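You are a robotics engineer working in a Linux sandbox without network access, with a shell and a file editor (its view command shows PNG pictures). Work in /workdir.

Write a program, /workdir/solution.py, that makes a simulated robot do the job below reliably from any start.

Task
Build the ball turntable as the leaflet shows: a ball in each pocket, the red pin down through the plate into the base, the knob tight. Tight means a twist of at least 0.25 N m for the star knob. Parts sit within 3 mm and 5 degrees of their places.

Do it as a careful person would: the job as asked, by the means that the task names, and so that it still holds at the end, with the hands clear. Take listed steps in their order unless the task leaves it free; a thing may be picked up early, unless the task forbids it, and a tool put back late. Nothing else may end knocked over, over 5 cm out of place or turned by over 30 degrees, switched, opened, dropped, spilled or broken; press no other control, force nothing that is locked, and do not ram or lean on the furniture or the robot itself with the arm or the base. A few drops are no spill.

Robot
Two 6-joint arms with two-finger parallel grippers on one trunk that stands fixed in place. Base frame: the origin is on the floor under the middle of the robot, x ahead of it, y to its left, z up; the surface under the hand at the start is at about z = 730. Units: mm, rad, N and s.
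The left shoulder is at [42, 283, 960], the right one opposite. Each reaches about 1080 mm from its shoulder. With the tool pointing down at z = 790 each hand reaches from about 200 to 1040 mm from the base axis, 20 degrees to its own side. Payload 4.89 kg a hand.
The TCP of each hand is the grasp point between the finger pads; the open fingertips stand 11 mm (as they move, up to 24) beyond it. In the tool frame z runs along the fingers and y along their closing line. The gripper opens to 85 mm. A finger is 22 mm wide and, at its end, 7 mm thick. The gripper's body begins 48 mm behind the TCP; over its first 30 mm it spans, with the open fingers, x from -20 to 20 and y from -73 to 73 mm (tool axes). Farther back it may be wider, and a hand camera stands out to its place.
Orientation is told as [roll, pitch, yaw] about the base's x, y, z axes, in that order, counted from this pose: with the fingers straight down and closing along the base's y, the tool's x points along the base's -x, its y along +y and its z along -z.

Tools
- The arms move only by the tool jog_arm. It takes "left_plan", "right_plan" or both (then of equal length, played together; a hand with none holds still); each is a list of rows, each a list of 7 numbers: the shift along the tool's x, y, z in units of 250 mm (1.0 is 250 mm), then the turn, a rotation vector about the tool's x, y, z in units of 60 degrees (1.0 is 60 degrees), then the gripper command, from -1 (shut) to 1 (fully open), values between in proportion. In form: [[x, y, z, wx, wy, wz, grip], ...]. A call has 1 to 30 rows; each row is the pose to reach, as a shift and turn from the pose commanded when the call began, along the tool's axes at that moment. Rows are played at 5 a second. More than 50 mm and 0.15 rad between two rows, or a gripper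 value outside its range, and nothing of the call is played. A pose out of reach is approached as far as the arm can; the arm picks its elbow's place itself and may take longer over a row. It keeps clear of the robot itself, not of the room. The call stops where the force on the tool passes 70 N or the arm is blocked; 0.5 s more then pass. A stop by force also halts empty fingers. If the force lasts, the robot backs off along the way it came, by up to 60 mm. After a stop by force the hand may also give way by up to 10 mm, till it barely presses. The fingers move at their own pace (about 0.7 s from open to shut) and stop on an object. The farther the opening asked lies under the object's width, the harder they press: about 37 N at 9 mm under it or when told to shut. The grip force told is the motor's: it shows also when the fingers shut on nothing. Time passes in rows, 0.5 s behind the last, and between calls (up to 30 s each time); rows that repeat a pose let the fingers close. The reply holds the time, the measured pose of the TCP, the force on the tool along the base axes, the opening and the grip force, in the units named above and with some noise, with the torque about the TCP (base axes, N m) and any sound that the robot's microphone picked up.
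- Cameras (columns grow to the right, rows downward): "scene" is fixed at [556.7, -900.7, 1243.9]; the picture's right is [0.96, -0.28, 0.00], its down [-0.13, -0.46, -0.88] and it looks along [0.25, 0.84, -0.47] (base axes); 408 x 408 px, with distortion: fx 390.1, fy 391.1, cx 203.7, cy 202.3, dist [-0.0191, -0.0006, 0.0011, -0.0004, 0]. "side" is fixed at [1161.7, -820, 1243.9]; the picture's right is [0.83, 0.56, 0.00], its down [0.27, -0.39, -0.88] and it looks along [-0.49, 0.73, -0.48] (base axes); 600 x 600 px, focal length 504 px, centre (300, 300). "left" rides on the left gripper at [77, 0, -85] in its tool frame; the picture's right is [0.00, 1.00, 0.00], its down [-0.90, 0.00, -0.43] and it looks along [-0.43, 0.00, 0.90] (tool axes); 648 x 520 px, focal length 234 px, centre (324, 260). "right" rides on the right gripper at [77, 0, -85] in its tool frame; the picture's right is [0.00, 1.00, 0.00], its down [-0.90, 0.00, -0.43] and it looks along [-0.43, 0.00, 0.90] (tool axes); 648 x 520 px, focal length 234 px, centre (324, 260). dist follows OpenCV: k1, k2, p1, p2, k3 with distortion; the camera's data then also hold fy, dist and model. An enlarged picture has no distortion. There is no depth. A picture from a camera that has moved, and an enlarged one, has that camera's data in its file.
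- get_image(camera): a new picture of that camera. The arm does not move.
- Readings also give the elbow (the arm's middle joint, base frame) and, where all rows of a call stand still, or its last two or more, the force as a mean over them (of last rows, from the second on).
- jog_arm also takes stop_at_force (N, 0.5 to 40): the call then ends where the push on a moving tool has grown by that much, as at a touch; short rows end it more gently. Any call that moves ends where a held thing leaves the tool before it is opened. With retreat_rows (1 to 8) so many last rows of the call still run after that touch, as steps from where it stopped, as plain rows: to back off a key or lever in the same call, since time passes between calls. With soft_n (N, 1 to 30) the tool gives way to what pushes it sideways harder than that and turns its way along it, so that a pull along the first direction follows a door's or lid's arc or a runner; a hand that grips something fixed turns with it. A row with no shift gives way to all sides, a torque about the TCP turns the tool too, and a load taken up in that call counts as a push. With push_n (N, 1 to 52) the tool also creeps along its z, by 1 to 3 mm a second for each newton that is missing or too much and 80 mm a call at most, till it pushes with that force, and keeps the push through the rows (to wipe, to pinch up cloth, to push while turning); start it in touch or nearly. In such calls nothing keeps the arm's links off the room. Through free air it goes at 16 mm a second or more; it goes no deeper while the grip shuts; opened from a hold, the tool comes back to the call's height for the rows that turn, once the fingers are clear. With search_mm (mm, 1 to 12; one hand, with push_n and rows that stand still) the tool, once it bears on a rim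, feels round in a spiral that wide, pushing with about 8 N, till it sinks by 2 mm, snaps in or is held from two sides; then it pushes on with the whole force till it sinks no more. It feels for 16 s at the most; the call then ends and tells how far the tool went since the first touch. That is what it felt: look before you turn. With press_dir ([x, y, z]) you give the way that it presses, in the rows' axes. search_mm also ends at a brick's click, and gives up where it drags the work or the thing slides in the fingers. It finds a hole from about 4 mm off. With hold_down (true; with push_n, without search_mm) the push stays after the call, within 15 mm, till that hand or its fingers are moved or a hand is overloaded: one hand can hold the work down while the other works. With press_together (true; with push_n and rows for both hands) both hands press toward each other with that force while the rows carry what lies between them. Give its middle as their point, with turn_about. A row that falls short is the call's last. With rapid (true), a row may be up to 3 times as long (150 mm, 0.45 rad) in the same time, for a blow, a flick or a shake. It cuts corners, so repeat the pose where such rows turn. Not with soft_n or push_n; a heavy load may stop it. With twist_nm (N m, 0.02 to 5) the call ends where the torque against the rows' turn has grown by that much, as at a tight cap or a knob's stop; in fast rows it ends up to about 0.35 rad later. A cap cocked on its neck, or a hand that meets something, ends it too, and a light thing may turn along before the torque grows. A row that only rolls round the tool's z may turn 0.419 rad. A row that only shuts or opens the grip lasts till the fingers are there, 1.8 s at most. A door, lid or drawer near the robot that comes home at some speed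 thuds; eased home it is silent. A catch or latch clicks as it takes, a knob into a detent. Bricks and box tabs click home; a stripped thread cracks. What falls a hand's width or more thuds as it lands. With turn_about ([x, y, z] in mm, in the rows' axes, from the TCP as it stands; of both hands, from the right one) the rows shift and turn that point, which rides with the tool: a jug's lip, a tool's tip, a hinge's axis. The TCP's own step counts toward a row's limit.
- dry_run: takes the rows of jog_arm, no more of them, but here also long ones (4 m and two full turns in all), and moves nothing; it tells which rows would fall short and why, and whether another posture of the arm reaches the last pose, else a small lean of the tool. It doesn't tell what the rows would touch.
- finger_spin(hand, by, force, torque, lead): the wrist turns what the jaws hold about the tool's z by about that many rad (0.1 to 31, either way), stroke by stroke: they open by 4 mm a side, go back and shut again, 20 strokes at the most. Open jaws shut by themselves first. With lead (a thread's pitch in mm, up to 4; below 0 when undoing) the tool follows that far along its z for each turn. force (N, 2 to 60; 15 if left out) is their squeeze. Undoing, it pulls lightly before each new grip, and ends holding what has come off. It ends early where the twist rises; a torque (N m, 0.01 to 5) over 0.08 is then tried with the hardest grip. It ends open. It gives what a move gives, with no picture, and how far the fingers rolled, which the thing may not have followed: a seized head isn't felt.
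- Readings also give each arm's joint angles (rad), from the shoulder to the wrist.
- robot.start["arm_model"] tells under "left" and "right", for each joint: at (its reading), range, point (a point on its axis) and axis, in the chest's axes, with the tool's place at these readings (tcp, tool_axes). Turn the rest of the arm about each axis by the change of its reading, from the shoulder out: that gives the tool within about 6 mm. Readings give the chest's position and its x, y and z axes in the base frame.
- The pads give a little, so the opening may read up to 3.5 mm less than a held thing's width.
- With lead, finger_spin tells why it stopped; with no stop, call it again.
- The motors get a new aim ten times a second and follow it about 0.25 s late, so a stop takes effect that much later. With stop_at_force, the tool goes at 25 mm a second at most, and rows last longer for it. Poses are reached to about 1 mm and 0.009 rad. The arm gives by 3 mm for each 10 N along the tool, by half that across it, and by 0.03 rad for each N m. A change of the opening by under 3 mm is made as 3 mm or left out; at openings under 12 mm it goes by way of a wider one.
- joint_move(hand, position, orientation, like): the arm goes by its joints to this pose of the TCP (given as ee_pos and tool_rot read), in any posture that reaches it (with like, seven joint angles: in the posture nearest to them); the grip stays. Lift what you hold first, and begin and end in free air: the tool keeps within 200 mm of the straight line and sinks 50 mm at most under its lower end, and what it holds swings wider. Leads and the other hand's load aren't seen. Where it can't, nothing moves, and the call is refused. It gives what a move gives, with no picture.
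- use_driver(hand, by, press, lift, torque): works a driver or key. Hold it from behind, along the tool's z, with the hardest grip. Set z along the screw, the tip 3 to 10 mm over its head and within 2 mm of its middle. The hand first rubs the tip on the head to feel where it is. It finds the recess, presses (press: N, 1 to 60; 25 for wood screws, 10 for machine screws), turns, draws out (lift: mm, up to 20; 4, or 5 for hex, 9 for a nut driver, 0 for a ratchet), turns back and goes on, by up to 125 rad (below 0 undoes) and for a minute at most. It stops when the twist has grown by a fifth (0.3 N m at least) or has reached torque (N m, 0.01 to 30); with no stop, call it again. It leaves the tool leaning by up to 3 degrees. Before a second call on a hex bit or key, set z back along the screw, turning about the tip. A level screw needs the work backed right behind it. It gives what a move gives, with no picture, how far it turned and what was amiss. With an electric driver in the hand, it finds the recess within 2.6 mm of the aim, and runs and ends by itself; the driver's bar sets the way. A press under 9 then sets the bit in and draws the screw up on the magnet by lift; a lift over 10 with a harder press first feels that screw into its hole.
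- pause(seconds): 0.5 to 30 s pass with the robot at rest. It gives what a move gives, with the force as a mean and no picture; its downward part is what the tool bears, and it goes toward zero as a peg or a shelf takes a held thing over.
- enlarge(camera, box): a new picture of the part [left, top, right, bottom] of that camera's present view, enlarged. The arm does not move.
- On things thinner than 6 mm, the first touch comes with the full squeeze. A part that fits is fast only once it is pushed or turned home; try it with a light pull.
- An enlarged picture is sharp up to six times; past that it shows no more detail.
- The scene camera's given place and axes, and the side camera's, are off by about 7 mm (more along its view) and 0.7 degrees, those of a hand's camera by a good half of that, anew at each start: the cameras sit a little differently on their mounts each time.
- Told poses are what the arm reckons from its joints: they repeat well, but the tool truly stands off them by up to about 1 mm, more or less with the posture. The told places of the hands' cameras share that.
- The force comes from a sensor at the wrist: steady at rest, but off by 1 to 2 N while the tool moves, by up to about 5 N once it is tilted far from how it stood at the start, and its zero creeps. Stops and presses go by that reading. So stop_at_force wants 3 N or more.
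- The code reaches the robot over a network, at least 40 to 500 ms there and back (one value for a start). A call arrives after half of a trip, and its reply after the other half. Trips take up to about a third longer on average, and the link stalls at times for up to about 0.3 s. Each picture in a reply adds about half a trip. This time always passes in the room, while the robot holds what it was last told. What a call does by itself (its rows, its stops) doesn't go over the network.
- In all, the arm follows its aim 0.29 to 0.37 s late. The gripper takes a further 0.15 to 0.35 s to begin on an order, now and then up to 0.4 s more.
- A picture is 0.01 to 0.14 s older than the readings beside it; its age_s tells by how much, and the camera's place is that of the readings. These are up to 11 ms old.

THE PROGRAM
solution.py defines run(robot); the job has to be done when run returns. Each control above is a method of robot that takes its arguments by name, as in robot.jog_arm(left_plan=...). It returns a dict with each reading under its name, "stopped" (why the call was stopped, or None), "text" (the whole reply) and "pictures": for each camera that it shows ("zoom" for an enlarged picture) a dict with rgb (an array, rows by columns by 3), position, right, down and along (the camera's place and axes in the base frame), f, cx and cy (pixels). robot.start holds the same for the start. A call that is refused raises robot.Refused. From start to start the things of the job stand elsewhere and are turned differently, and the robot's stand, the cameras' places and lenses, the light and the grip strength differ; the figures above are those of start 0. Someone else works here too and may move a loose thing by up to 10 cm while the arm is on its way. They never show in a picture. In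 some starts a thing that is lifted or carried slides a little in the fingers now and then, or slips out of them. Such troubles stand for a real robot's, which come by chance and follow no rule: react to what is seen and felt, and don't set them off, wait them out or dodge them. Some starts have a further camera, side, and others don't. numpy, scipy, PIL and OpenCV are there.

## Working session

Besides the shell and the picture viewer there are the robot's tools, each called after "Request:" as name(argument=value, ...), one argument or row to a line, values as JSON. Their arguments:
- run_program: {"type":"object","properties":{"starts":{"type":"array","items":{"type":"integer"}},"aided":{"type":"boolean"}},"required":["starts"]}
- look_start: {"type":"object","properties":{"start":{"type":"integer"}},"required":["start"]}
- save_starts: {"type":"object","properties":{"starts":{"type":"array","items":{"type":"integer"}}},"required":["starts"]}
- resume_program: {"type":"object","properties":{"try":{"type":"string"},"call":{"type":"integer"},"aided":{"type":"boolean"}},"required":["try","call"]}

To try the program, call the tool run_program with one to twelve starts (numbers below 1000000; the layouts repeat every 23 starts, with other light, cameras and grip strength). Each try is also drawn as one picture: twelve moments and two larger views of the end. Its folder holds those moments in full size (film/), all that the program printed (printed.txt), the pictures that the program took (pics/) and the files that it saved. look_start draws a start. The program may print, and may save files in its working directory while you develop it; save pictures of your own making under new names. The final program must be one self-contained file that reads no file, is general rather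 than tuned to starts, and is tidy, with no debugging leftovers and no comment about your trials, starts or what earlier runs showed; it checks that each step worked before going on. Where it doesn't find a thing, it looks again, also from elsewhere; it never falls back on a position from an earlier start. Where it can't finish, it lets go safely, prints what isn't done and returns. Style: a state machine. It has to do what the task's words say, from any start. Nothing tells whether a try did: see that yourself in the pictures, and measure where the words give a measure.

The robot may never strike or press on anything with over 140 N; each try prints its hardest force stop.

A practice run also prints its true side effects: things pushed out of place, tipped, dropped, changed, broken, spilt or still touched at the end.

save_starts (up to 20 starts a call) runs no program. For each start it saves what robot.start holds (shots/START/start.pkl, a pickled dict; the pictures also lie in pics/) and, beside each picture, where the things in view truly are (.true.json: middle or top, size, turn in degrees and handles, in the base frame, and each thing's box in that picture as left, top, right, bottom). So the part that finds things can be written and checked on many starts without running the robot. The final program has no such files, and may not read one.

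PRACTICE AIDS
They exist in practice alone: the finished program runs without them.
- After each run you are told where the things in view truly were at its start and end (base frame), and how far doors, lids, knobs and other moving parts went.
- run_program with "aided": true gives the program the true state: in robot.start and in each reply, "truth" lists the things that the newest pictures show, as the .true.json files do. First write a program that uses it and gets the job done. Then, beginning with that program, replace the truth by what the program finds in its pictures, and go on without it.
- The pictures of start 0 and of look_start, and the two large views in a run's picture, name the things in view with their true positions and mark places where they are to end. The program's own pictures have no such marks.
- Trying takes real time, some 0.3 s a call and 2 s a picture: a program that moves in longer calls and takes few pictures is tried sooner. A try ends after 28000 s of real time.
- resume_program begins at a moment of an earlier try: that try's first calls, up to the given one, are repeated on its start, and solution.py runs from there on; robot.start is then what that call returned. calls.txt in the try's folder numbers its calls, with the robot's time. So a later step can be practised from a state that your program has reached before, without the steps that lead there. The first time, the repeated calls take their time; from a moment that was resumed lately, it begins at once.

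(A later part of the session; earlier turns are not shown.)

View /workdir/pics/m.png

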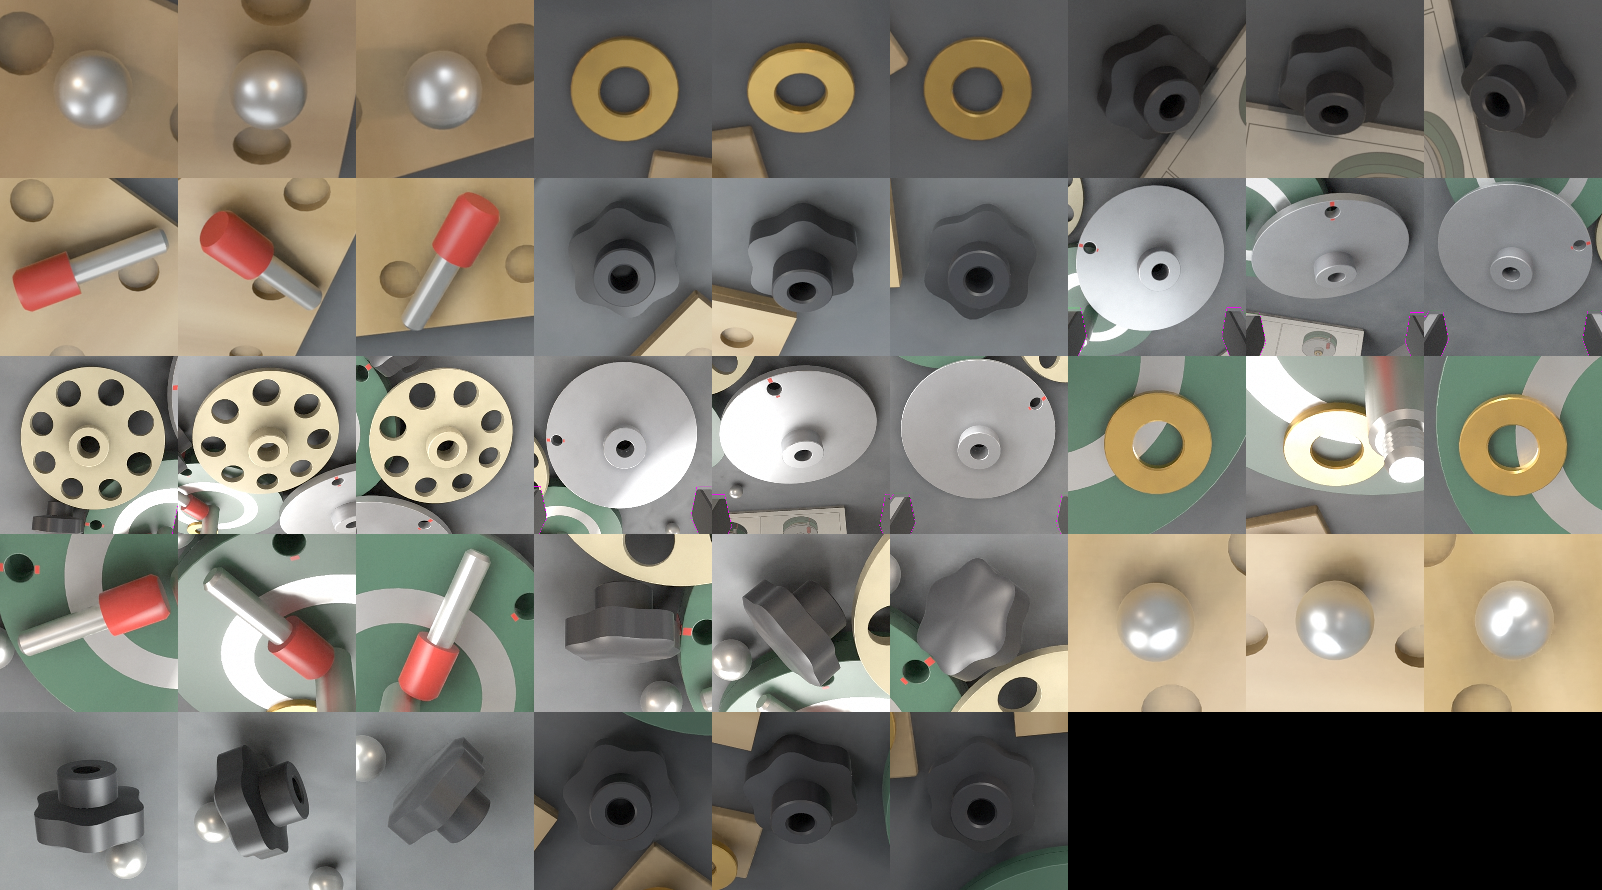

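```bash
cd /workdir && ls && wc -l src/*.py && cat build.sh && cat src/10_geometry.py src/20_hand.py
```

```text
__pycache__
build.sh
chk.py
dev
pics
runs
shots
show.py
solution.py
src
src_013
start0
  118 src/10_geometry.py
  214 src/20_hand.py
  162 src/30_parts.py
  269 src/40_vision.py
  124 src/50_table.py
  125 src/60_plan.py
  126 src/65_bench.py
  452 src/70_job.py
 1590 total
#!/bin/bash
cd /workdir; cat src/*.py > dev/core.py; cp dev/core.py solution.py
if [ -n "$1" ]; then cat dev/rec.py "$@" >> solution.py; fi
python3 -m py_compile solution.py
"""Builds the ball turntable: cage, eight balls, plate, index pin, washer, star knob.

The program is a state machine (class Job). It sees with the two hand cameras, which it
first calibrates on the turntable's base. Lengths are in mm, angles in rad, forces in N.
"""
from dataclasses import dataclass, field, replace

import cv2
import numpy as np
from scipy import ndimage
from scipy.optimize import least_squares
from scipy.spatial.transform import Rotation


class Setback(Exception):
    """A step did not work; the job looks again and goes on from what it sees."""


# ---------------------------------------------------------------------------- geometry

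UP = np.array([0.0, 0.0, 1.0])
POINTING_DOWN = np.diag([-1.0, 1.0, -1.0])
DEG = np.pi / 180
TABLE = 730.0
TABLE_EDGE = 575.0      # the near one
CRUISE = 850.0          # TCP height at which the fingers pass over everything on the table


def length(vector):
    return np.linalg.norm(vector, axis=-1)


def unit(vector):
    return vector / np.maximum(length(vector), 1e-9)[..., None]


def wrap(angle, period=2 * np.pi):
    return (angle + period / 2) % period - period / 2


def heading(angle):
    """The level unit vector(s) at this angle from the x axis."""
    return np.stack([np.cos(angle), np.sin(angle), np.zeros_like(angle)], axis=-1)


def bearing(vector):
    return np.arctan2(vector[..., 1], vector[..., 0])


def apart(a, b):
    """Distance as seen from above."""
    return length((a - b)[..., :2])


def at_height(point, z):
    return np.array([point[0], point[1], z])


def turn(rotation_vector):
    return cv2.Rodrigues(np.asarray(rotation_vector, float))[0]


def turn_vector(matrix):
    return Rotation.from_matrix(matrix).as_rotvec()


def swing(a, b):
    """Rotation vector of the shortest turn that takes direction a to direction b."""
    axis = np.cross(a, b)
    return unit(axis) * np.arctan2(length(axis), a @ b)


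def tool_rotation(yaw, lean=0.0, towards=0.0):
    """Fingers down at this yaw, then leaned so that they point towards a bearing."""
    return turn(lean * heading(towards - np.pi / 2)) @ turn(yaw * UP) @ POINTING_DOWN


def circle(radius, z=0.0, count=48, centre=(0.0, 0.0)):
    angles = np.linspace(0, 2 * np.pi, count, endpoint=False)
    return radius * heading(angles) + [centre[0], centre[1], z]


@dataclass
class Pose:
    pos: np.ndarray
    rot: np.ndarray = field(default_factory=lambda: np.eye(3))

    @property
    def axis(self):
        return self.rot[:, 2]

    @property
    def yaw(self):
        return bearing(self.rot[:, 0])

    def outer(self, points):
        return self.pos + points @ self.rot.T

    def inner(self, points):
        return (points - self.pos) @ self.rot

    def inverse(self):
        return Pose(-self.pos @ self.rot, self.rot.T)

    def shifted(self, shift):
        return Pose(self.pos + shift, self.rot)

    def raised_to(self, z):
        return Pose(at_height(self.pos, max(z, self.pos[2])), self.rot)

    def __matmul__(self, other):
        return Pose(self.outer(other.pos), self.rot @ other.rot)


def upright(point, yaw=0.0):
    return Pose(np.array(point, float), turn(yaw * UP))


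# ---------------------------------------------------------------------------- arms

FULL_OPENING = 85.0
HALF_PAD = 11.0
CAMERA = np.array([77.0, 0.0, -85.0])
CAMERA_AXES = np.array([[0.0, 1.0, 0.0], [-0.9026, 0.0, -0.4305], [-0.4305, 0.0, 0.9026]]).T
ROW_SHIFT, ROW_TURN, ROWS_A_CALL = 45.0, 0.14, 20
WRIST_ROLL = 2.9
SPARE_REACH = 8.0


def fingertip(opening):
    """How far the fingertips stand beyond the TCP; the linkage moves them on an arc."""
    return np.sqrt(57.5 ** 2 - (opening / 2 - 5.7) ** 2) - 33.0


def gripper_boxes(opening):
    """The hand as boxes in the tool frame: their low corners and their high corners."""
    pad, tip = opening / 2, fingertip(opening)
    finger = [[-HALF_PAD, pad, tip - 5, HALF_PAD, pad + 8, tip],
              [-HALF_PAD, pad, tip - 38, HALF_PAD, pad + 14, tip - 5],
              [-16, pad, tip - 46, 16, pad + 22, tip - 36],
              [-20, pad - 3, tip - 64, 20, min(pad + 42, 75), tip - 44]]
    mirrored = [[x0, -y1, z0, x1, -y0, z1] for x0, y0, z0, x1, y1, z1 in finger]
    body = [[-20, -75, -100, 20, 75, -40], [-42, -45, -290, 42, 45, -75],
            [60, -17, -122, 108, 17, -74]]
    boxes = np.array(finger + mirrored + body)
    return boxes[:, :3], boxes[:, 3:]


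def box_corners(low, high):
    pick = np.indices((2, 2, 2)).reshape(3, -1).T.astype(bool)
    return np.where(pick, high[:, None], low[:, None])


class Hand:
    """One arm with its gripper, force sensor and camera."""

    def __init__(self, robot, name):
        self.robot, self.name = robot, name
        self.mount_error = np.zeros(6)      # of the camera: shift in mm, turn in mrad
        self.frame_error = np.zeros(3)      # told position minus true position
        self.read(robot.start)
        self.aim, self.fixes = self.pose, 1
        self.opening = 0.0 if self.grip_force > 5 else min(self.width, FULL_OPENING)
        self.measure_links(robot.start)
        frame = robot.start["pictures"][name]
        self.frame_size, self.focal = np.array(frame["rgb"].shape[1::-1]), frame["f"]

    def measure_links(self, start):
        model = start["arm_model"][self.name]
        points, axes = np.array(model["point"]), np.array(model["axis"])
        across = axes[1]
        self.shoulder = points[0] + start["chest position"]
        self.arm_length = sum(length(np.cross(points[b] - points[a], across))
                              for a, b in ((1, 3), (3, 4)))
        self.side_step = (points[5] - points[0]) @ across
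        self.wrist_link = abs((points[6] - points[5]) @ axes[5])
        self.tool_length = abs((model["tcp"] - points[5]) @ axes[6])

    def read(self, reply):
        told = Rotation.from_euler("xyz", reply[self.name + "_tool_rot"]).as_matrix()
        self.pose = Pose(np.array(reply[self.name + "_ee_pos"]) - self.frame_error,
                         told @ POINTING_DOWN)
        self.force = np.array(reply[self.name + "_ft_force"])
        self.moment = np.array(reply[self.name + "_moment"])
        self.width = reply[self.name + "_width"]
        self.grip_force = reply[self.name + "_grip_force"]

    def set_errors(self, mount_error, frame_error):
        shift = self.frame_error - frame_error
        self.pose, self.aim = self.pose.shifted(shift), self.aim.shifted(shift)
        self.mount_error, self.frame_error = mount_error, frame_error

    def outward(self, point):
        """Bearing of the arm's plane when its wrist is over this point."""
        reach = point - self.shoulder
        return bearing(reach) - np.arcsin(self.side_step / max(length(reach[:2]), 150.0))

    def posture(self, pose):
        """The end of the forearm and the roll of the wrist for a pose of the tool."""
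        wrist = pose.pos - self.tool_length * pose.axis
        across = heading(self.outward(wrist) + np.pi / 2)
        forward = unit(np.cross(pose.axis, across))
        roll = np.arctan2(-forward @ pose.rot[:, 1], -forward @ pose.rot[:, 0])
        return wrist - self.side_step * across - self.wrist_link * forward, roll

    def spare_reach(self, pose):
        return self.arm_length - length(self.posture(pose)[0] - self.shoulder)

    def reaches(self, pose, spare=SPARE_REACH):
        return self.spare_reach(pose) >= spare and abs(self.posture(pose)[1]) <= WRIST_ROLL

    def within_reach(self, pose):
        """The pose, drawn in level towards the shoulder as far as the arm needs."""
        inward = -unit(at_height(pose.pos - self.shoulder, 0.0))
        for _ in range(4):
            pose = pose.shifted(inward * max(0.0, SPARE_REACH / 2 - self.spare_reach(pose)))
        return pose

    def lean_and_yaw(self, pose):
        """Orientation as a lean and a yaw, the yaw counted the way the wrist has to turn."""
        lean = swing(-UP, pose.axis)
        yaw = bearing(-(turn(-lean) @ pose.rot)[:, 0])
        joints = self.outward(pose.pos) + self.posture(pose)[1]
        return lean, joints + wrap(yaw - joints)

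    def line(self, start, goal, step, turn_step=ROW_TURN):
        """Poses along a straight line, one for each row."""
        (lean0, yaw0), (lean1, yaw1) = self.lean_and_yaw(start), self.lean_and_yaw(goal)
        angle = length(lean1 - lean0) + abs(yaw1 - yaw0)
        count = int(max(length(goal.pos - start.pos) / step, angle / turn_step)) + 1
        return [self.within_reach(Pose(
            start.pos + s * (goal.pos - start.pos),
            turn(lean0 + s * (lean1 - lean0)) @ tool_rotation(yaw0 + s * (yaw1 - yaw0))))
            for s in np.arange(1, count + 1) / count]

    def play(self, poses, **options):
        """Runs the poses as rows. Returns why the robot stopped early, or None."""
        grip = 2 * self.opening / FULL_OPENING - 1
        for first in range(0, len(poses), ROWS_A_CALL):
            part = poses[first:first + ROWS_A_CALL]
            steps = [self.aim.inverse() @ pose for pose in part]
            rows = [[*map(float, step.pos / 250), *map(float, turn_vector(step.rot) / (60 * DEG)),
                     grip] for step in steps]
            reply = self.robot.jog_arm(**{self.name + "_plan": rows}, **options)
            self.aim = part[-1]
            self.follow(reply, lost_track=bool(reply["stopped"]) or "push_n" in options)
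            if reply["stopped"]:
                return reply["stopped"]
        return None

    def follow(self, reply, lost_track):
        """Keeps `aim` at the pose that the robot was last commanded to.

        Rows count from that pose, and the readings only scatter round it, so they are averaged.
        """
        self.read(reply)
        shift = self.pose.pos - self.aim.pos
        twist = turn_vector(self.pose.rot @ self.aim.rot.T)
        if lost_track or length(shift) > 2.0 or length(twist) > 0.02:
            self.aim, self.fixes = self.pose, 0
        elif length(self.force) < 3.0:
            self.fixes = min(self.fixes + 1, 8)
            self.aim = Pose(self.aim.pos + shift / self.fixes,
                            turn(twist / self.fixes) @ self.aim.rot)

    def move(self, *goals, step=ROW_SHIFT, **options):
        """Goes through the goals in straight lines. Returns why it stopped early, or None."""
        poses = [self.aim]
        for goal in goals:
            poses += self.line(poses[-1], goal, step)
            poses.append(poses[-1])
        return self.play(poses[1:], **options)

    def travel(self, goal, height=CRUISE, step=ROW_SHIFT):
        """Goes up to a safe height, across, and down to the goal."""
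        stops = [self.within_reach(self.aim.raised_to(height))] if self.aim.pos[2] < height - 3 else []
        if goal.pos[2] < height - 3:
            stops.append(self.within_reach(goal.raised_to(height)))
        stopped = self.move(*stops, goal, step=step)
        if stopped:
            raise Setback(f"the {self.name} arm was stopped: {stopped}")

    def set_opening(self, opening):
        self.opening = opening
        self.play([self.aim] * 4)

    def rise(self, height=CRUISE):
        """Straight up, gently at first."""
        if self.aim.pos[2] < height - 3:
            self.move(self.within_reach(self.aim.raised_to(min(height, self.aim.pos[2] + 10))), step=10.0)
            self.move(self.within_reach(self.aim.raised_to(height)))

    def park(self):
        side = np.sign(self.shoulder[1])
        place = Pose(self.shoulder + [460.0, side * 20.0, 50.0], tool_rotation(0.0))
        if length(self.aim.pos - place.pos) > 10:
            self.travel(place)

    def viewpoint(self, target, distance, roll=0.0, lean=0.0, aside=0.0):
        """A reachable pose from which the camera sees the target clear of the fingers."""
        sight = unit(np.array([-np.tan(22 * DEG), np.tan(aside), 1.0]))
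        outward = self.outward(target)
        for lean in np.arange(lean, 50 * DEG, 3 * DEG):
            rot = tool_rotation(outward + roll, lean, outward)
            pose = Pose(target - rot @ (CAMERA + distance * sight), rot).raised_to(CRUISE)
            if self.reaches(pose):
                break
        return self.within_reach(pose)

    def look(self, box):
        """A picture of this part [left, top, right, bottom] of the camera's view."""
        reply = self.robot.enlarge(camera=self.name, box=[int(edge) for edge in box])
        return View(self, reply["pictures"]["zoom"])

    def inspect(self, points, margin, distance=200.0, roll=0.0, lean=0.0, aside=0.0):
        """Goes to a viewpoint and takes a picture of these points."""
        self.travel(self.viewpoint(np.atleast_2d(points).mean(axis=0), distance, roll, lean, aside))
        return self.look_at(points, margin)

    def look_at(self, points, margin):
        """A picture enlarged round these points."""
        size = self.frame_size
        seen = (self.pose @ Pose(CAMERA, CAMERA_AXES)).inner(np.atleast_2d(points))
        depth = np.maximum(seen[:, 2:], 30.0)
        pixels = size / 2 + self.focal * seen[:, :2] / depth
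        border = self.focal * margin / depth * length(seen)[:, None] / depth
        low, high = (pixels - border).min(axis=0), (pixels + border).max(axis=0)
        half = size / 2 * np.clip(np.max((high - low) / size), 1 / 6, 0.9)
        centre = np.clip((low + high) / 2, half, size - half)
        return self.look([*(centre - half), *(centre + half)])
```

```bash
cd /workdir && cat src/30_parts.py src/40_vision.py
```

```text
# ---------------------------------------------------------------------------- parts
# A part's frame has its origin in the middle of its foot and z up its axis.

BASE_TOP = 20.0
SPINDLE_TOP = 76.0
BALL_RADIUS = 9.5
POCKETS = circle(41.0, count=8)
INDEX_HOLE = np.array([65.2, 0.0, 0.0])
CAGE_DISC, PLATE_DISC, PLATE_HUB = 6.0, 8.0, 24.0
WASHER_THICKNESS = 4.0
PIN_SHAFT, PIN_LENGTH = 36.6, 58.6
PLATE_SEAT = BASE_TOP + 2 * BALL_RADIUS
PIN_SEAT = PLATE_SEAT + PLATE_DISC - PIN_SHAFT
WASHER_SEAT = PLATE_SEAT + PLATE_HUB
KNOB_SEAT = WASHER_SEAT + WASHER_THICKNESS

# The red marks beside the index holes, as radii and heights.
BASE_MARK = [(radius, BASE_TOP) for radius in (72.4, 73.1, 73.8)]
SIDE_MARK = [(75.0, z) for z in (6.0, 10.0, 14.0)]
PLATE_MARK = [(radius, PLATE_DISC) for radius in (72.4, 73.1, 73.8)]

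# Weights on red, green and blue: what the inside of an outline has more of than the outside.
BRIGHT = np.array([1.0, 1.0, 1.0]) / 3
RED = np.array([1.0, -0.5, -0.5])
GREEN = np.array([-0.5, 1.0, -0.5])
YELLOW = np.array([0.5, 0.5, -1.0])
STEEL = np.array([-0.5, 0.0, 1.5])
STEEL_ON_GREEN = np.array([1.0, 0.0, 0.0])


@dataclass
class Outline:
    """A closed line on a part along which a picture shows an edge."""
    points: np.ndarray
    contrast: np.ndarray = None     # None: lighter or darker
    shown: np.ndarray = True


def facing(points, eye):
    """Where the wall of a round part faces the eye."""
    return np.sum(unit(points * [1, 1, 0]) * unit(eye - points), axis=1) > 0.2


def disc(radius, bottom, top, contrast, eye, count=72):
    foot = circle(radius, bottom, count)
    return [Outline(circle(radius, top, count), contrast), Outline(foot, contrast, facing(foot, eye))]


def silhouette(points, eye, count=60):
    """The line round a convex body, given by points on it, as the eye sees it."""
    rays = (points - eye) @ turn(swing(UP, unit(points.mean(axis=0) - eye)))
    flat = (1000 * rays[:, :2] / rays[:, 2:]).astype(np.float32)
    hull = cv2.convexHull(flat, returnPoints=False)[:, 0]
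    hull = np.append(hull, hull[0])
    along = np.append(0, np.cumsum(length(np.diff(flat[hull], axis=0))))
    stations = np.linspace(0, along[-1], count, endpoint=False)
    return np.stack([np.interp(stations, along, points[hull, k]) for k in range(3)], axis=1)


def base_rim(eye):
    rim = circle(75.0, BASE_TOP, 72)
    return Outline(rim, GREEN, ~facing(rim, eye))


def base_outlines(eye):
    return [Outline(circle(48.15, BASE_TOP, 90), STEEL_ON_GREEN),
            Outline(circle(33.95, BASE_TOP, 72), -STEEL_ON_GREEN), base_rim(eye)]


def cage_outlines(eye):
    pockets = [Outline(circle(9.53, CAGE_DISC, 14, pocket), -YELLOW - BRIGHT / 3) for pocket in POCKETS]
    return disc(56.0, 0.0, CAGE_DISC, YELLOW + BRIGHT / 3, eye) + pockets


def plate_outlines(eye):
    return disc(74.9, 0.3, PLATE_DISC - 0.3, BRIGHT, eye) + [Outline(circle(19.85, PLATE_HUB - 1.2, 24))]


def ball_outlines(eye):
    centre = BALL_RADIUS * UP
    ring = circle(BALL_RADIUS, 0.0, 72) @ turn(swing(UP, unit(centre - eye))).T
    return [Outline(centre + ring, BRIGHT)]


def pin_outlines(eye):
    top = circle(7.0, PIN_LENGTH, 30)
    head = silhouette(np.vstack([circle(8.45, PIN_SHAFT), circle(8.45, PIN_LENGTH - 2.2), top]), eye)
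    shaft = silhouette(np.vstack([circle(5.0, 2.1), circle(5.0, PIN_SHAFT)]), eye, 40)
    return [Outline(head, RED), Outline(top, BRIGHT, facing(top, eye)),
            Outline(shaft, shown=shaft[:, 2] < 26)]


def washer_outlines(eye):
    bore = circle(8.3, 0.0, 36)
    top, foot = circle(17.95, 3.55, 60), circle(17.95, 0.5, 60)
    return [Outline(top), Outline(foot, YELLOW, facing(foot, eye)),
            Outline(bore + 3.5 * UP, shown=~facing(bore, -eye)),
            Outline(bore + 0.5 * UP, shown=facing(bore, -eye))]


def star(z):
    angles = np.linspace(0, 2 * np.pi, 72, endpoint=False)
    return (22.08 + 1.71 * np.cos(6 * angles))[:, None] * heading(angles) + z * UP


def knob_outlines(eye):
    skirt = star(13.7)
    return [Outline(star(24.5)), Outline(skirt, -BRIGHT, facing(skirt, eye))]


@dataclass(frozen=True, eq=False)
class Part:
    """What is known of a part beforehand."""
    name: str
    outlines: callable
    profile: tuple          # cylinders that it is made of: radius, bottom, top
    cue: Outline            # a level rim that gives it away from afar
    period: float = 0.0     # of its outlines round the axis; 0 if they are round
    foot: float = 0.0       # over the table, where it waits
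    width: float = 0.0      # between the fingers
    grip_height: float = 0.0
    grip_depth: float = 0.0     # of the fingertips beyond that point, at the most
    grip_floor: float = 0.0     # the fingers stay above this height

    @property
    def radius(self):
        return max(radius for radius, _, _ in self.profile)

    @property
    def height(self):
        return max(top for _, _, top in self.profile)


BASE = Part("base", base_outlines, ((75, 0, BASE_TOP), (8, BASE_TOP, 67), (5, 67, SPINDLE_TOP)),
            Outline(circle(75, BASE_TOP, 240), GREEN))
SPINDLE = replace(BASE, name="spindle", profile=BASE.profile[1:])
CAGE = Part("cage", cage_outlines, ((56, 0, CAGE_DISC), (15, CAGE_DISC, 18)), Outline(circle(56, 5, 180), YELLOW),
            period=45 * DEG, width=30, grip_height=13, grip_depth=6, grip_floor=8)
PLATE = Part("plate", plate_outlines, ((75, 0, PLATE_DISC), (20, PLATE_DISC, PLATE_HUB)), Outline(circle(75, 6, 240), BRIGHT),
             width=40, grip_height=17, grip_depth=7, grip_floor=10)
BALL = Part("ball", ball_outlines, ((BALL_RADIUS, 0, 2 * BALL_RADIUS),), Outline(circle(7.5, BALL_RADIUS), STEEL),
            width=19, grip_height=BALL_RADIUS, grip_depth=6.5, grip_floor=2)
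PIN = Part("pin", pin_outlines, ((5, 0, PIN_SHAFT), (8.5, PIN_SHAFT, PIN_LENGTH)), Outline(circle(10, 47), RED),
           width=17, grip_height=47, grip_depth=9, grip_floor=38)
WASHER = Part("washer", washer_outlines, ((18, 0, WASHER_THICKNESS),), Outline(circle(18, 3.8)),
              foot=16, width=36, grip_height=2, grip_depth=3, grip_floor=-8)
KNOB = Part("knob", knob_outlines, ((12, 0, 13), (24, 13, 25), (12, 25, 27)), Outline(star(24.5)),
            period=60 * DEG, width=43.5, grip_height=19, grip_depth=9, grip_floor=6)


@dataclass(eq=False)
class Thing:
    """A part where it was seen."""
    part: Part
    pose: Pose
    support: float = 1.0    # share of its outlines that the pictures bore out

    @property
    def middle(self):
        return self.pose.outer(self.part.height / 2 * UP)


# ---------------------------------------------------------------------------- seeing

ON_TABLE = np.array([5.0, 5.0, 0.0, 0.0, 0.0, 0.3])     # leeway of a fit: shifts, then turns
ANY_HEIGHT = np.array([5.0, 5.0, 5.0, 0.0, 0.0, 0.3])


def sample(image, pixels, outside=np.nan):
    """The image at these pixel positions, which may have any shape."""
    flat = np.clip(pixels, -9, 9999).astype(np.float32).reshape(-1, 2)
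    rows = np.resize(flat, (-(-len(flat) // 1024), 1024, 2))
    values = cv2.remap(image, rows, None, cv2.INTER_LINEAR, borderValue=(outside,) * 3)
    return values.reshape(rows.size // 2, -1)[:len(flat)].reshape(pixels.shape[:-1] + image.shape[2:])


class View:
    """A picture from a hand camera, and where it was taken from."""

    def __init__(self, hand, picture):
        self.hand = hand
        self.told = Pose(np.array(picture["position"]),
                         np.array([picture["right"], picture["down"], picture["along"]]).T)
        self.focal = picture["f"]
        self.centre = np.array([picture["cx"], picture["cy"]]) - 0.5
        self.rgb = cv2.GaussianBlur(picture["rgb"].astype(np.float32), (0, 0), 1.0)
        self.correct(hand.mount_error, hand.frame_error)
        self.clear = np.ones(self.rgb.shape[:2], np.float32)
        for corners in box_corners(*gripper_boxes(hand.width))[:-2]:
            self.paint(self.clear, hand.pose.outer(corners))

    def correct(self, mount_error, frame_error):
        self.camera = self.told.shifted(-frame_error) @ Pose(mount_error[:3], turn(mount_error[3:] / 1000))

    def paint(self, mask, corners):
        """Zeroes the mask where it shows the convex body with these corners."""
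        if self.camera.inner(corners)[:, 2].min() > 0:
            pixels = np.clip(self.project(corners), -9999, 9999).astype(np.int32)
            cv2.fillConvexPoly(mask, cv2.convexHull(pixels), 0.0)

    def hide(self, thing):
        """Leaves out of account what the thing covers."""
        for radius, bottom, top in thing.part.profile:
            rims = np.vstack([circle(radius + 1, bottom - 0.5), circle(radius + 1, top + 0.5)])
            self.paint(self.clear, thing.pose.outer(rims))

    def project(self, points):
        seen = self.camera.inner(points)
        return self.centre + self.focal * seen[..., :2] / np.maximum(seen[..., 2:], 1.0)

    def scale(self, point):
        """Pixels for each mm at that point."""
        return self.focal / max(self.camera.inner(point)[2], 1.0)

    def shows(self, points):
        return sample(self.clear, self.project(points), 0.0) > 0.99

    def colours(self, points):
        """Logarithms of red, green and blue where these points appear; nan where they don't."""
        colours = np.log(sample(self.rgb, self.project(points)) + 10)
        return np.where(self.shows(points)[..., None], colours, np.nan)

    def trace(self, outlines, pose):
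        """The outlines of a part at a pose: points, inward normals in the picture, contrasts."""
        pieces = []
        for line in outlines(pose.inner(self.camera.pos)):
            pixels = self.project(pose.outer(line.points))
            tangents = np.roll(pixels, -1, axis=0) - np.roll(pixels, 1, axis=0)
            normals = unit(tangents[:, ::-1] * [1, -1])
            normals *= np.sign(np.sum(normals * (pixels.mean(axis=0) - pixels)))
            contrasts = np.tile(np.zeros(3) if line.contrast is None else line.contrast, (len(pixels), 1))
            keep = np.broadcast_to(line.shown, len(pixels))
            pieces.append((line.points[keep], normals[keep], contrasts[keep]))
        return [np.concatenate(column) for column in zip(*pieces)]

    def edges(self, outlines, pose, reach):
        """Looks for the edge within `reach` mm of each visible point of the outlines."""
        points, normals, contrasts = self.trace(outlines, pose)
        visible = self.shows(pose.outer(points))
        points, normals, contrasts = points[visible], normals[visible], contrasts[visible]
        if not len(points):
            return Edges(self, points, normals, normals, np.zeros(0, bool))
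        pixels = self.project(pose.outer(points))
        span = int(max(5, reach * self.scale(pose.pos))) + 2
        steps = np.arange(-span, span + 1.0)
        profiles = sample(self.rgb, pixels[:, None] + steps[:, None] * normals[:, None])
        slopes = np.nan_to_num(rise(profiles[:, 2:] - profiles[:, :-2], contrasts[:, None]))
        slopes -= ndimage.uniform_filter1d(np.maximum(slopes, 0), 13, axis=1, mode="nearest")
        best = np.argmax(slopes * (1 - 0.6 * (steps[1:-1] / span) ** 2), axis=1)
        rows, peak = np.arange(len(points)), np.clip(best, 1, slopes.shape[1] - 2)
        before, at, after = (slopes[rows, peak + k] for k in (-1, 0, 1))
        offset = 0.5 * (before - after) / np.minimum(before - 2 * at + after, -1e-6)
        found = (peak == best) & (np.abs(offset) < 1) & (at > 1.2)
        places = pixels + (steps[peak + 1] + np.clip(offset, -1, 1))[:, None] * normals
        return Edges(self, points, places, normals, found)


def rise(differences, contrasts):
    """How much colour differences go the way of their contrasts (either way, for none)."""
    return np.where(contrasts.any(axis=-1), np.sum(differences * contrasts, axis=-1),
                    length(differences) / np.sqrt(3))


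@dataclass
class Edges:
    """Points on a part, and where one picture shows the edges that belong to them."""
    view: View
    points: np.ndarray
    places: np.ndarray
    normals: np.ndarray
    found: np.ndarray

    def misses(self, pose):
        """In pixels."""
        off = self.view.project(pose.outer(self.points)) - self.places
        return np.sum(off * self.normals, axis=1)[self.found]

    def hits(self, pose):
        """How many edges lie on the outlines, give or take the error of this one view."""
        misses, normals, scale = self.misses(pose), self.normals[self.found], self.view.scale(pose.pos)
        shift = robust_solve(lambda shift: misses + normals @ shift, np.zeros(2),
                             np.full(2, 0.02 * scale), 0.3 * scale)
        shift *= min(1.0, 0.8 * scale / max(length(shift), 1e-6))
        return np.sum(np.abs(misses + normals @ shift) < 0.5 + 0.3 * scale)


def robust_solve(residuals, start, leeway, tolerance):
    """Least squares that ignores outliers and keeps near the start; no leeway, no change."""
    free = np.flatnonzero(leeway)
    values = np.array(start, float)
    for _ in range(5):
        now = residuals(values)
        nudges = np.eye(len(values))[free] * leeway * 1e-3
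        slopes = np.stack([(residuals(values + nudge) - now) / 1e-3 for nudge in nudges], axis=1)
        weighted = slopes.T / (1 + (now / tolerance) ** 2) / (1 + tolerance ** 2)
        pull = (values - start)[free] / leeway[free]
        values[free] -= leeway[free] * np.linalg.solve(weighted @ slopes + np.eye(len(free)),
                                                       weighted @ now + pull)
    return values


def fit(outlines, views, guess, leeway=ON_TABLE, reach=3.0, axes=np.eye(3), pivot=0.0):
    """Moves the outlines onto the edges in the views; returns the pose and its support.

    The leeway counts along and about `axes`; turns are about the point `pivot` mm up the part.
    """
    def moved(values):
        rot = turn(axes @ values[3:]) @ guess.rot
        return Pose(guess.pos + axes @ values[:3] + pivot * (guess.axis - rot[:, 2]), rot)

    values, edges = np.zeros(6), []
    for width in (reach, reach, (reach + 1) / 2, 1.0):
        edges = [view.edges(outlines, moved(values), width) for view in views]
        tolerance = max(0.5, width * np.mean([view.scale(guess.pos) for view in views]) / 6)
        values = robust_solve(lambda v: np.concatenate([e.misses(moved(v)) for e in edges]),
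                              values, leeway, tolerance)
    pose = moved(values)
    edges = [view.edges(outlines, pose, 2.0) for view in views]
    return pose, sum(e.hits(pose) for e in edges) / max(20, sum(len(e.points) for e in edges))


def slide(part, views, guess, radius, step, outlines=None):
    """Tries the outlines at places and turns round the guess; returns the best pose."""
    ticks = np.arange(-radius, radius + step / 2, step)
    shifts = np.stack(np.meshgrid(ticks, ticks, [0.0]), axis=-1).reshape(-1, 3)
    best, best_score = guess, -np.inf
    for yaw in np.arange(0, part.period or 1.0, 5 * DEG if part.period else 1.0):
        pose = Pose(guess.pos, guess.rot @ turn(yaw * UP))
        score = np.zeros(len(shifts))
        for view in views:
            points, normals, contrasts = view.trace(outlines or part.outlines, pose)
            pixels = view.project(pose.outer(points) + shifts[:, None])
            across = normals * max(1.5, 0.7 * step * view.scale(pose.pos))
            inside, outside = (np.log(sample(view.rgb, pixels + side * across) + 10) for side in (1, -1))
            votes = np.nan_to_num(np.tanh(rise(inside - outside, contrasts) / 0.15))
            score += np.sum(votes * sample(view.clear, pixels, 0.0), axis=1)
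        if score.max() > best_score:
            best, best_score = pose.shifted(shifts[score.argmax()]), score.max()
    return best


def locate(part, views, guess, radius, leeway=ON_TABLE, outlines=None):
    """Finds a part within `radius` mm of the guess."""
    if part is BALL:
        return locate_ball(views, guess, radius)
    step = max(1.5, radius / 8)
    rough = slide(part, views, guess, radius, step, outlines)
    return Thing(part, *fit(outlines or part.outlines, views, rough, leeway, reach=1.3 * step))


def roundness(view, centres):
    """For each of these centres, how much of a ball's faint outline the view shows round it."""
    middle = centres.mean(axis=0)
    image = np.log(view.rgb @ BRIGHT + 10).astype(np.float32)
    fine = max(0.6, 0.15 * view.scale(middle))
    image = cv2.GaussianBlur(image, (0, 0), fine) - cv2.GaussianBlur(image, (0, 0), 3 * fine)
    slopes = np.dstack([*np.gradient(image)[::-1], np.zeros_like(image)]) * fine / 0.004
    ring = ball_outlines(view.camera.pos - middle + BALL_RADIUS * UP)[0].points - BALL_RADIUS * UP
    pixels = view.project(middle + ring)
    along = unit(np.roll(pixels, -1, axis=0) - np.roll(pixels, 1, axis=0))
    pixels = view.project(centres[:, None] + ring)
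    slope = sample(slopes.astype(np.float32), pixels, 0.0)[..., :2]
    across, along = (np.sum(slope * way, axis=-1) for way in (along[:, ::-1] * [1, -1], along))
    across = ndimage.uniform_filter1d(across, 3, axis=1, mode="wrap")
    votes = (across ** 2 - along ** 2) / (across ** 2 + along ** 2 + 1)
    return np.mean(votes * sample(view.clear, pixels, 0.0), axis=1)


def locate_ball(views, guess, radius, heights=(0.0,)):
    """Finds a ball within `radius` mm of the guess, and at one of these heights over it."""
    centre = guess.pos + BALL_RADIUS * UP
    step = max(0.4, 1.2 / np.mean([view.scale(centre) for view in views]))
    for _ in range(2):
        ticks = np.arange(-radius, radius + step / 2, step)
        centres = centre + np.stack(np.meshgrid(ticks, ticks, heights), axis=-1).reshape(-1, 3)
        scores = np.mean([roundness(view, centres) for view in views], axis=0)
        centre, radius, step, heights = centres[scores.argmax()], step, step / 4, (0.0,)
    return Thing(BALL, upright(centre - BALL_RADIUS * UP), scores.max())


def red_mark(views, pose, mark):
    """The pose of a disc, turned so that its x axis points at its red mark; or None."""
    angles = np.arange(0, 360, 0.25) * DEG
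    places = np.array([radius * heading(angles) + z * UP for radius, z in mark])
    redness = []
    for view in views:
        shown = facing(places[0], pose.inner(view.camera.pos)) | (mark is not SIDE_MARK)
        redness.extend(np.where(shown, view.colours(pose.outer(places)) @ RED, np.nan))
    redness = np.ma.masked_invalid(np.clip(redness, 0.1, 0.7)).mean(axis=0).filled(np.nan)
    redness = np.nan_to_num(redness - np.fmax(np.roll(redness, 16), np.roll(redness, -16)))
    peak = ndimage.uniform_filter1d(redness, 9, mode="wrap").argmax()
    if redness[peak] < 0.15:
        return None
    offsets = wrap(angles - angles[peak])
    weights = np.maximum(redness, 0) * (np.abs(offsets) < 3 * DEG)
    return Pose(pose.pos, pose.rot @ turn((angles[peak] + np.average(offsets, weights=weights)) * UP))


def calibrate(hand, views, guess):
    """The camera's mounting error and the base's pose, from views of the base; or None."""
    leeway = np.array([4.0, 4.0, 8.0, 8.0, 8.0, 8.0, 20.0, 20.0, 20.0])

    def seen_alone(view):
        pose = slide(BASE, [view], guess, 25.0, 2.5)
        for reach in (6.0, 2.0):
            pose = fit(base_outlines, [view], pose, 4 * ANY_HEIGHT * [1, 1, 1, 0, 0, 0], reach)[0]
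        return view.edges(base_outlines, pose, 1.0)

    def base_at(values):
        for view in views:
            view.correct(values[:6], hand.frame_error)
        return guess.shifted(values[6:])

    def misses(values):
        base = base_at(values)
        return np.concatenate([e.misses(base) for e in edges])

    values = np.append(hand.mount_error, np.zeros(3))
    edges = [seen_alone(view) for view in views]
    for tolerance in (30.0, 3.0, 0.5):
        values = robust_solve(misses, values, leeway, tolerance)
    for _ in range(2):
        base = base_at(values)
        edges = [view.edges(base_outlines, base, 1.0) for view in views]
        values = robust_solve(misses, values, leeway, 0.4)
    base = base_at(values)
    if min(e.hits(base) / max(100, len(e.points)) for e in edges) < 0.55:
        return None
    return values[:6], base
```

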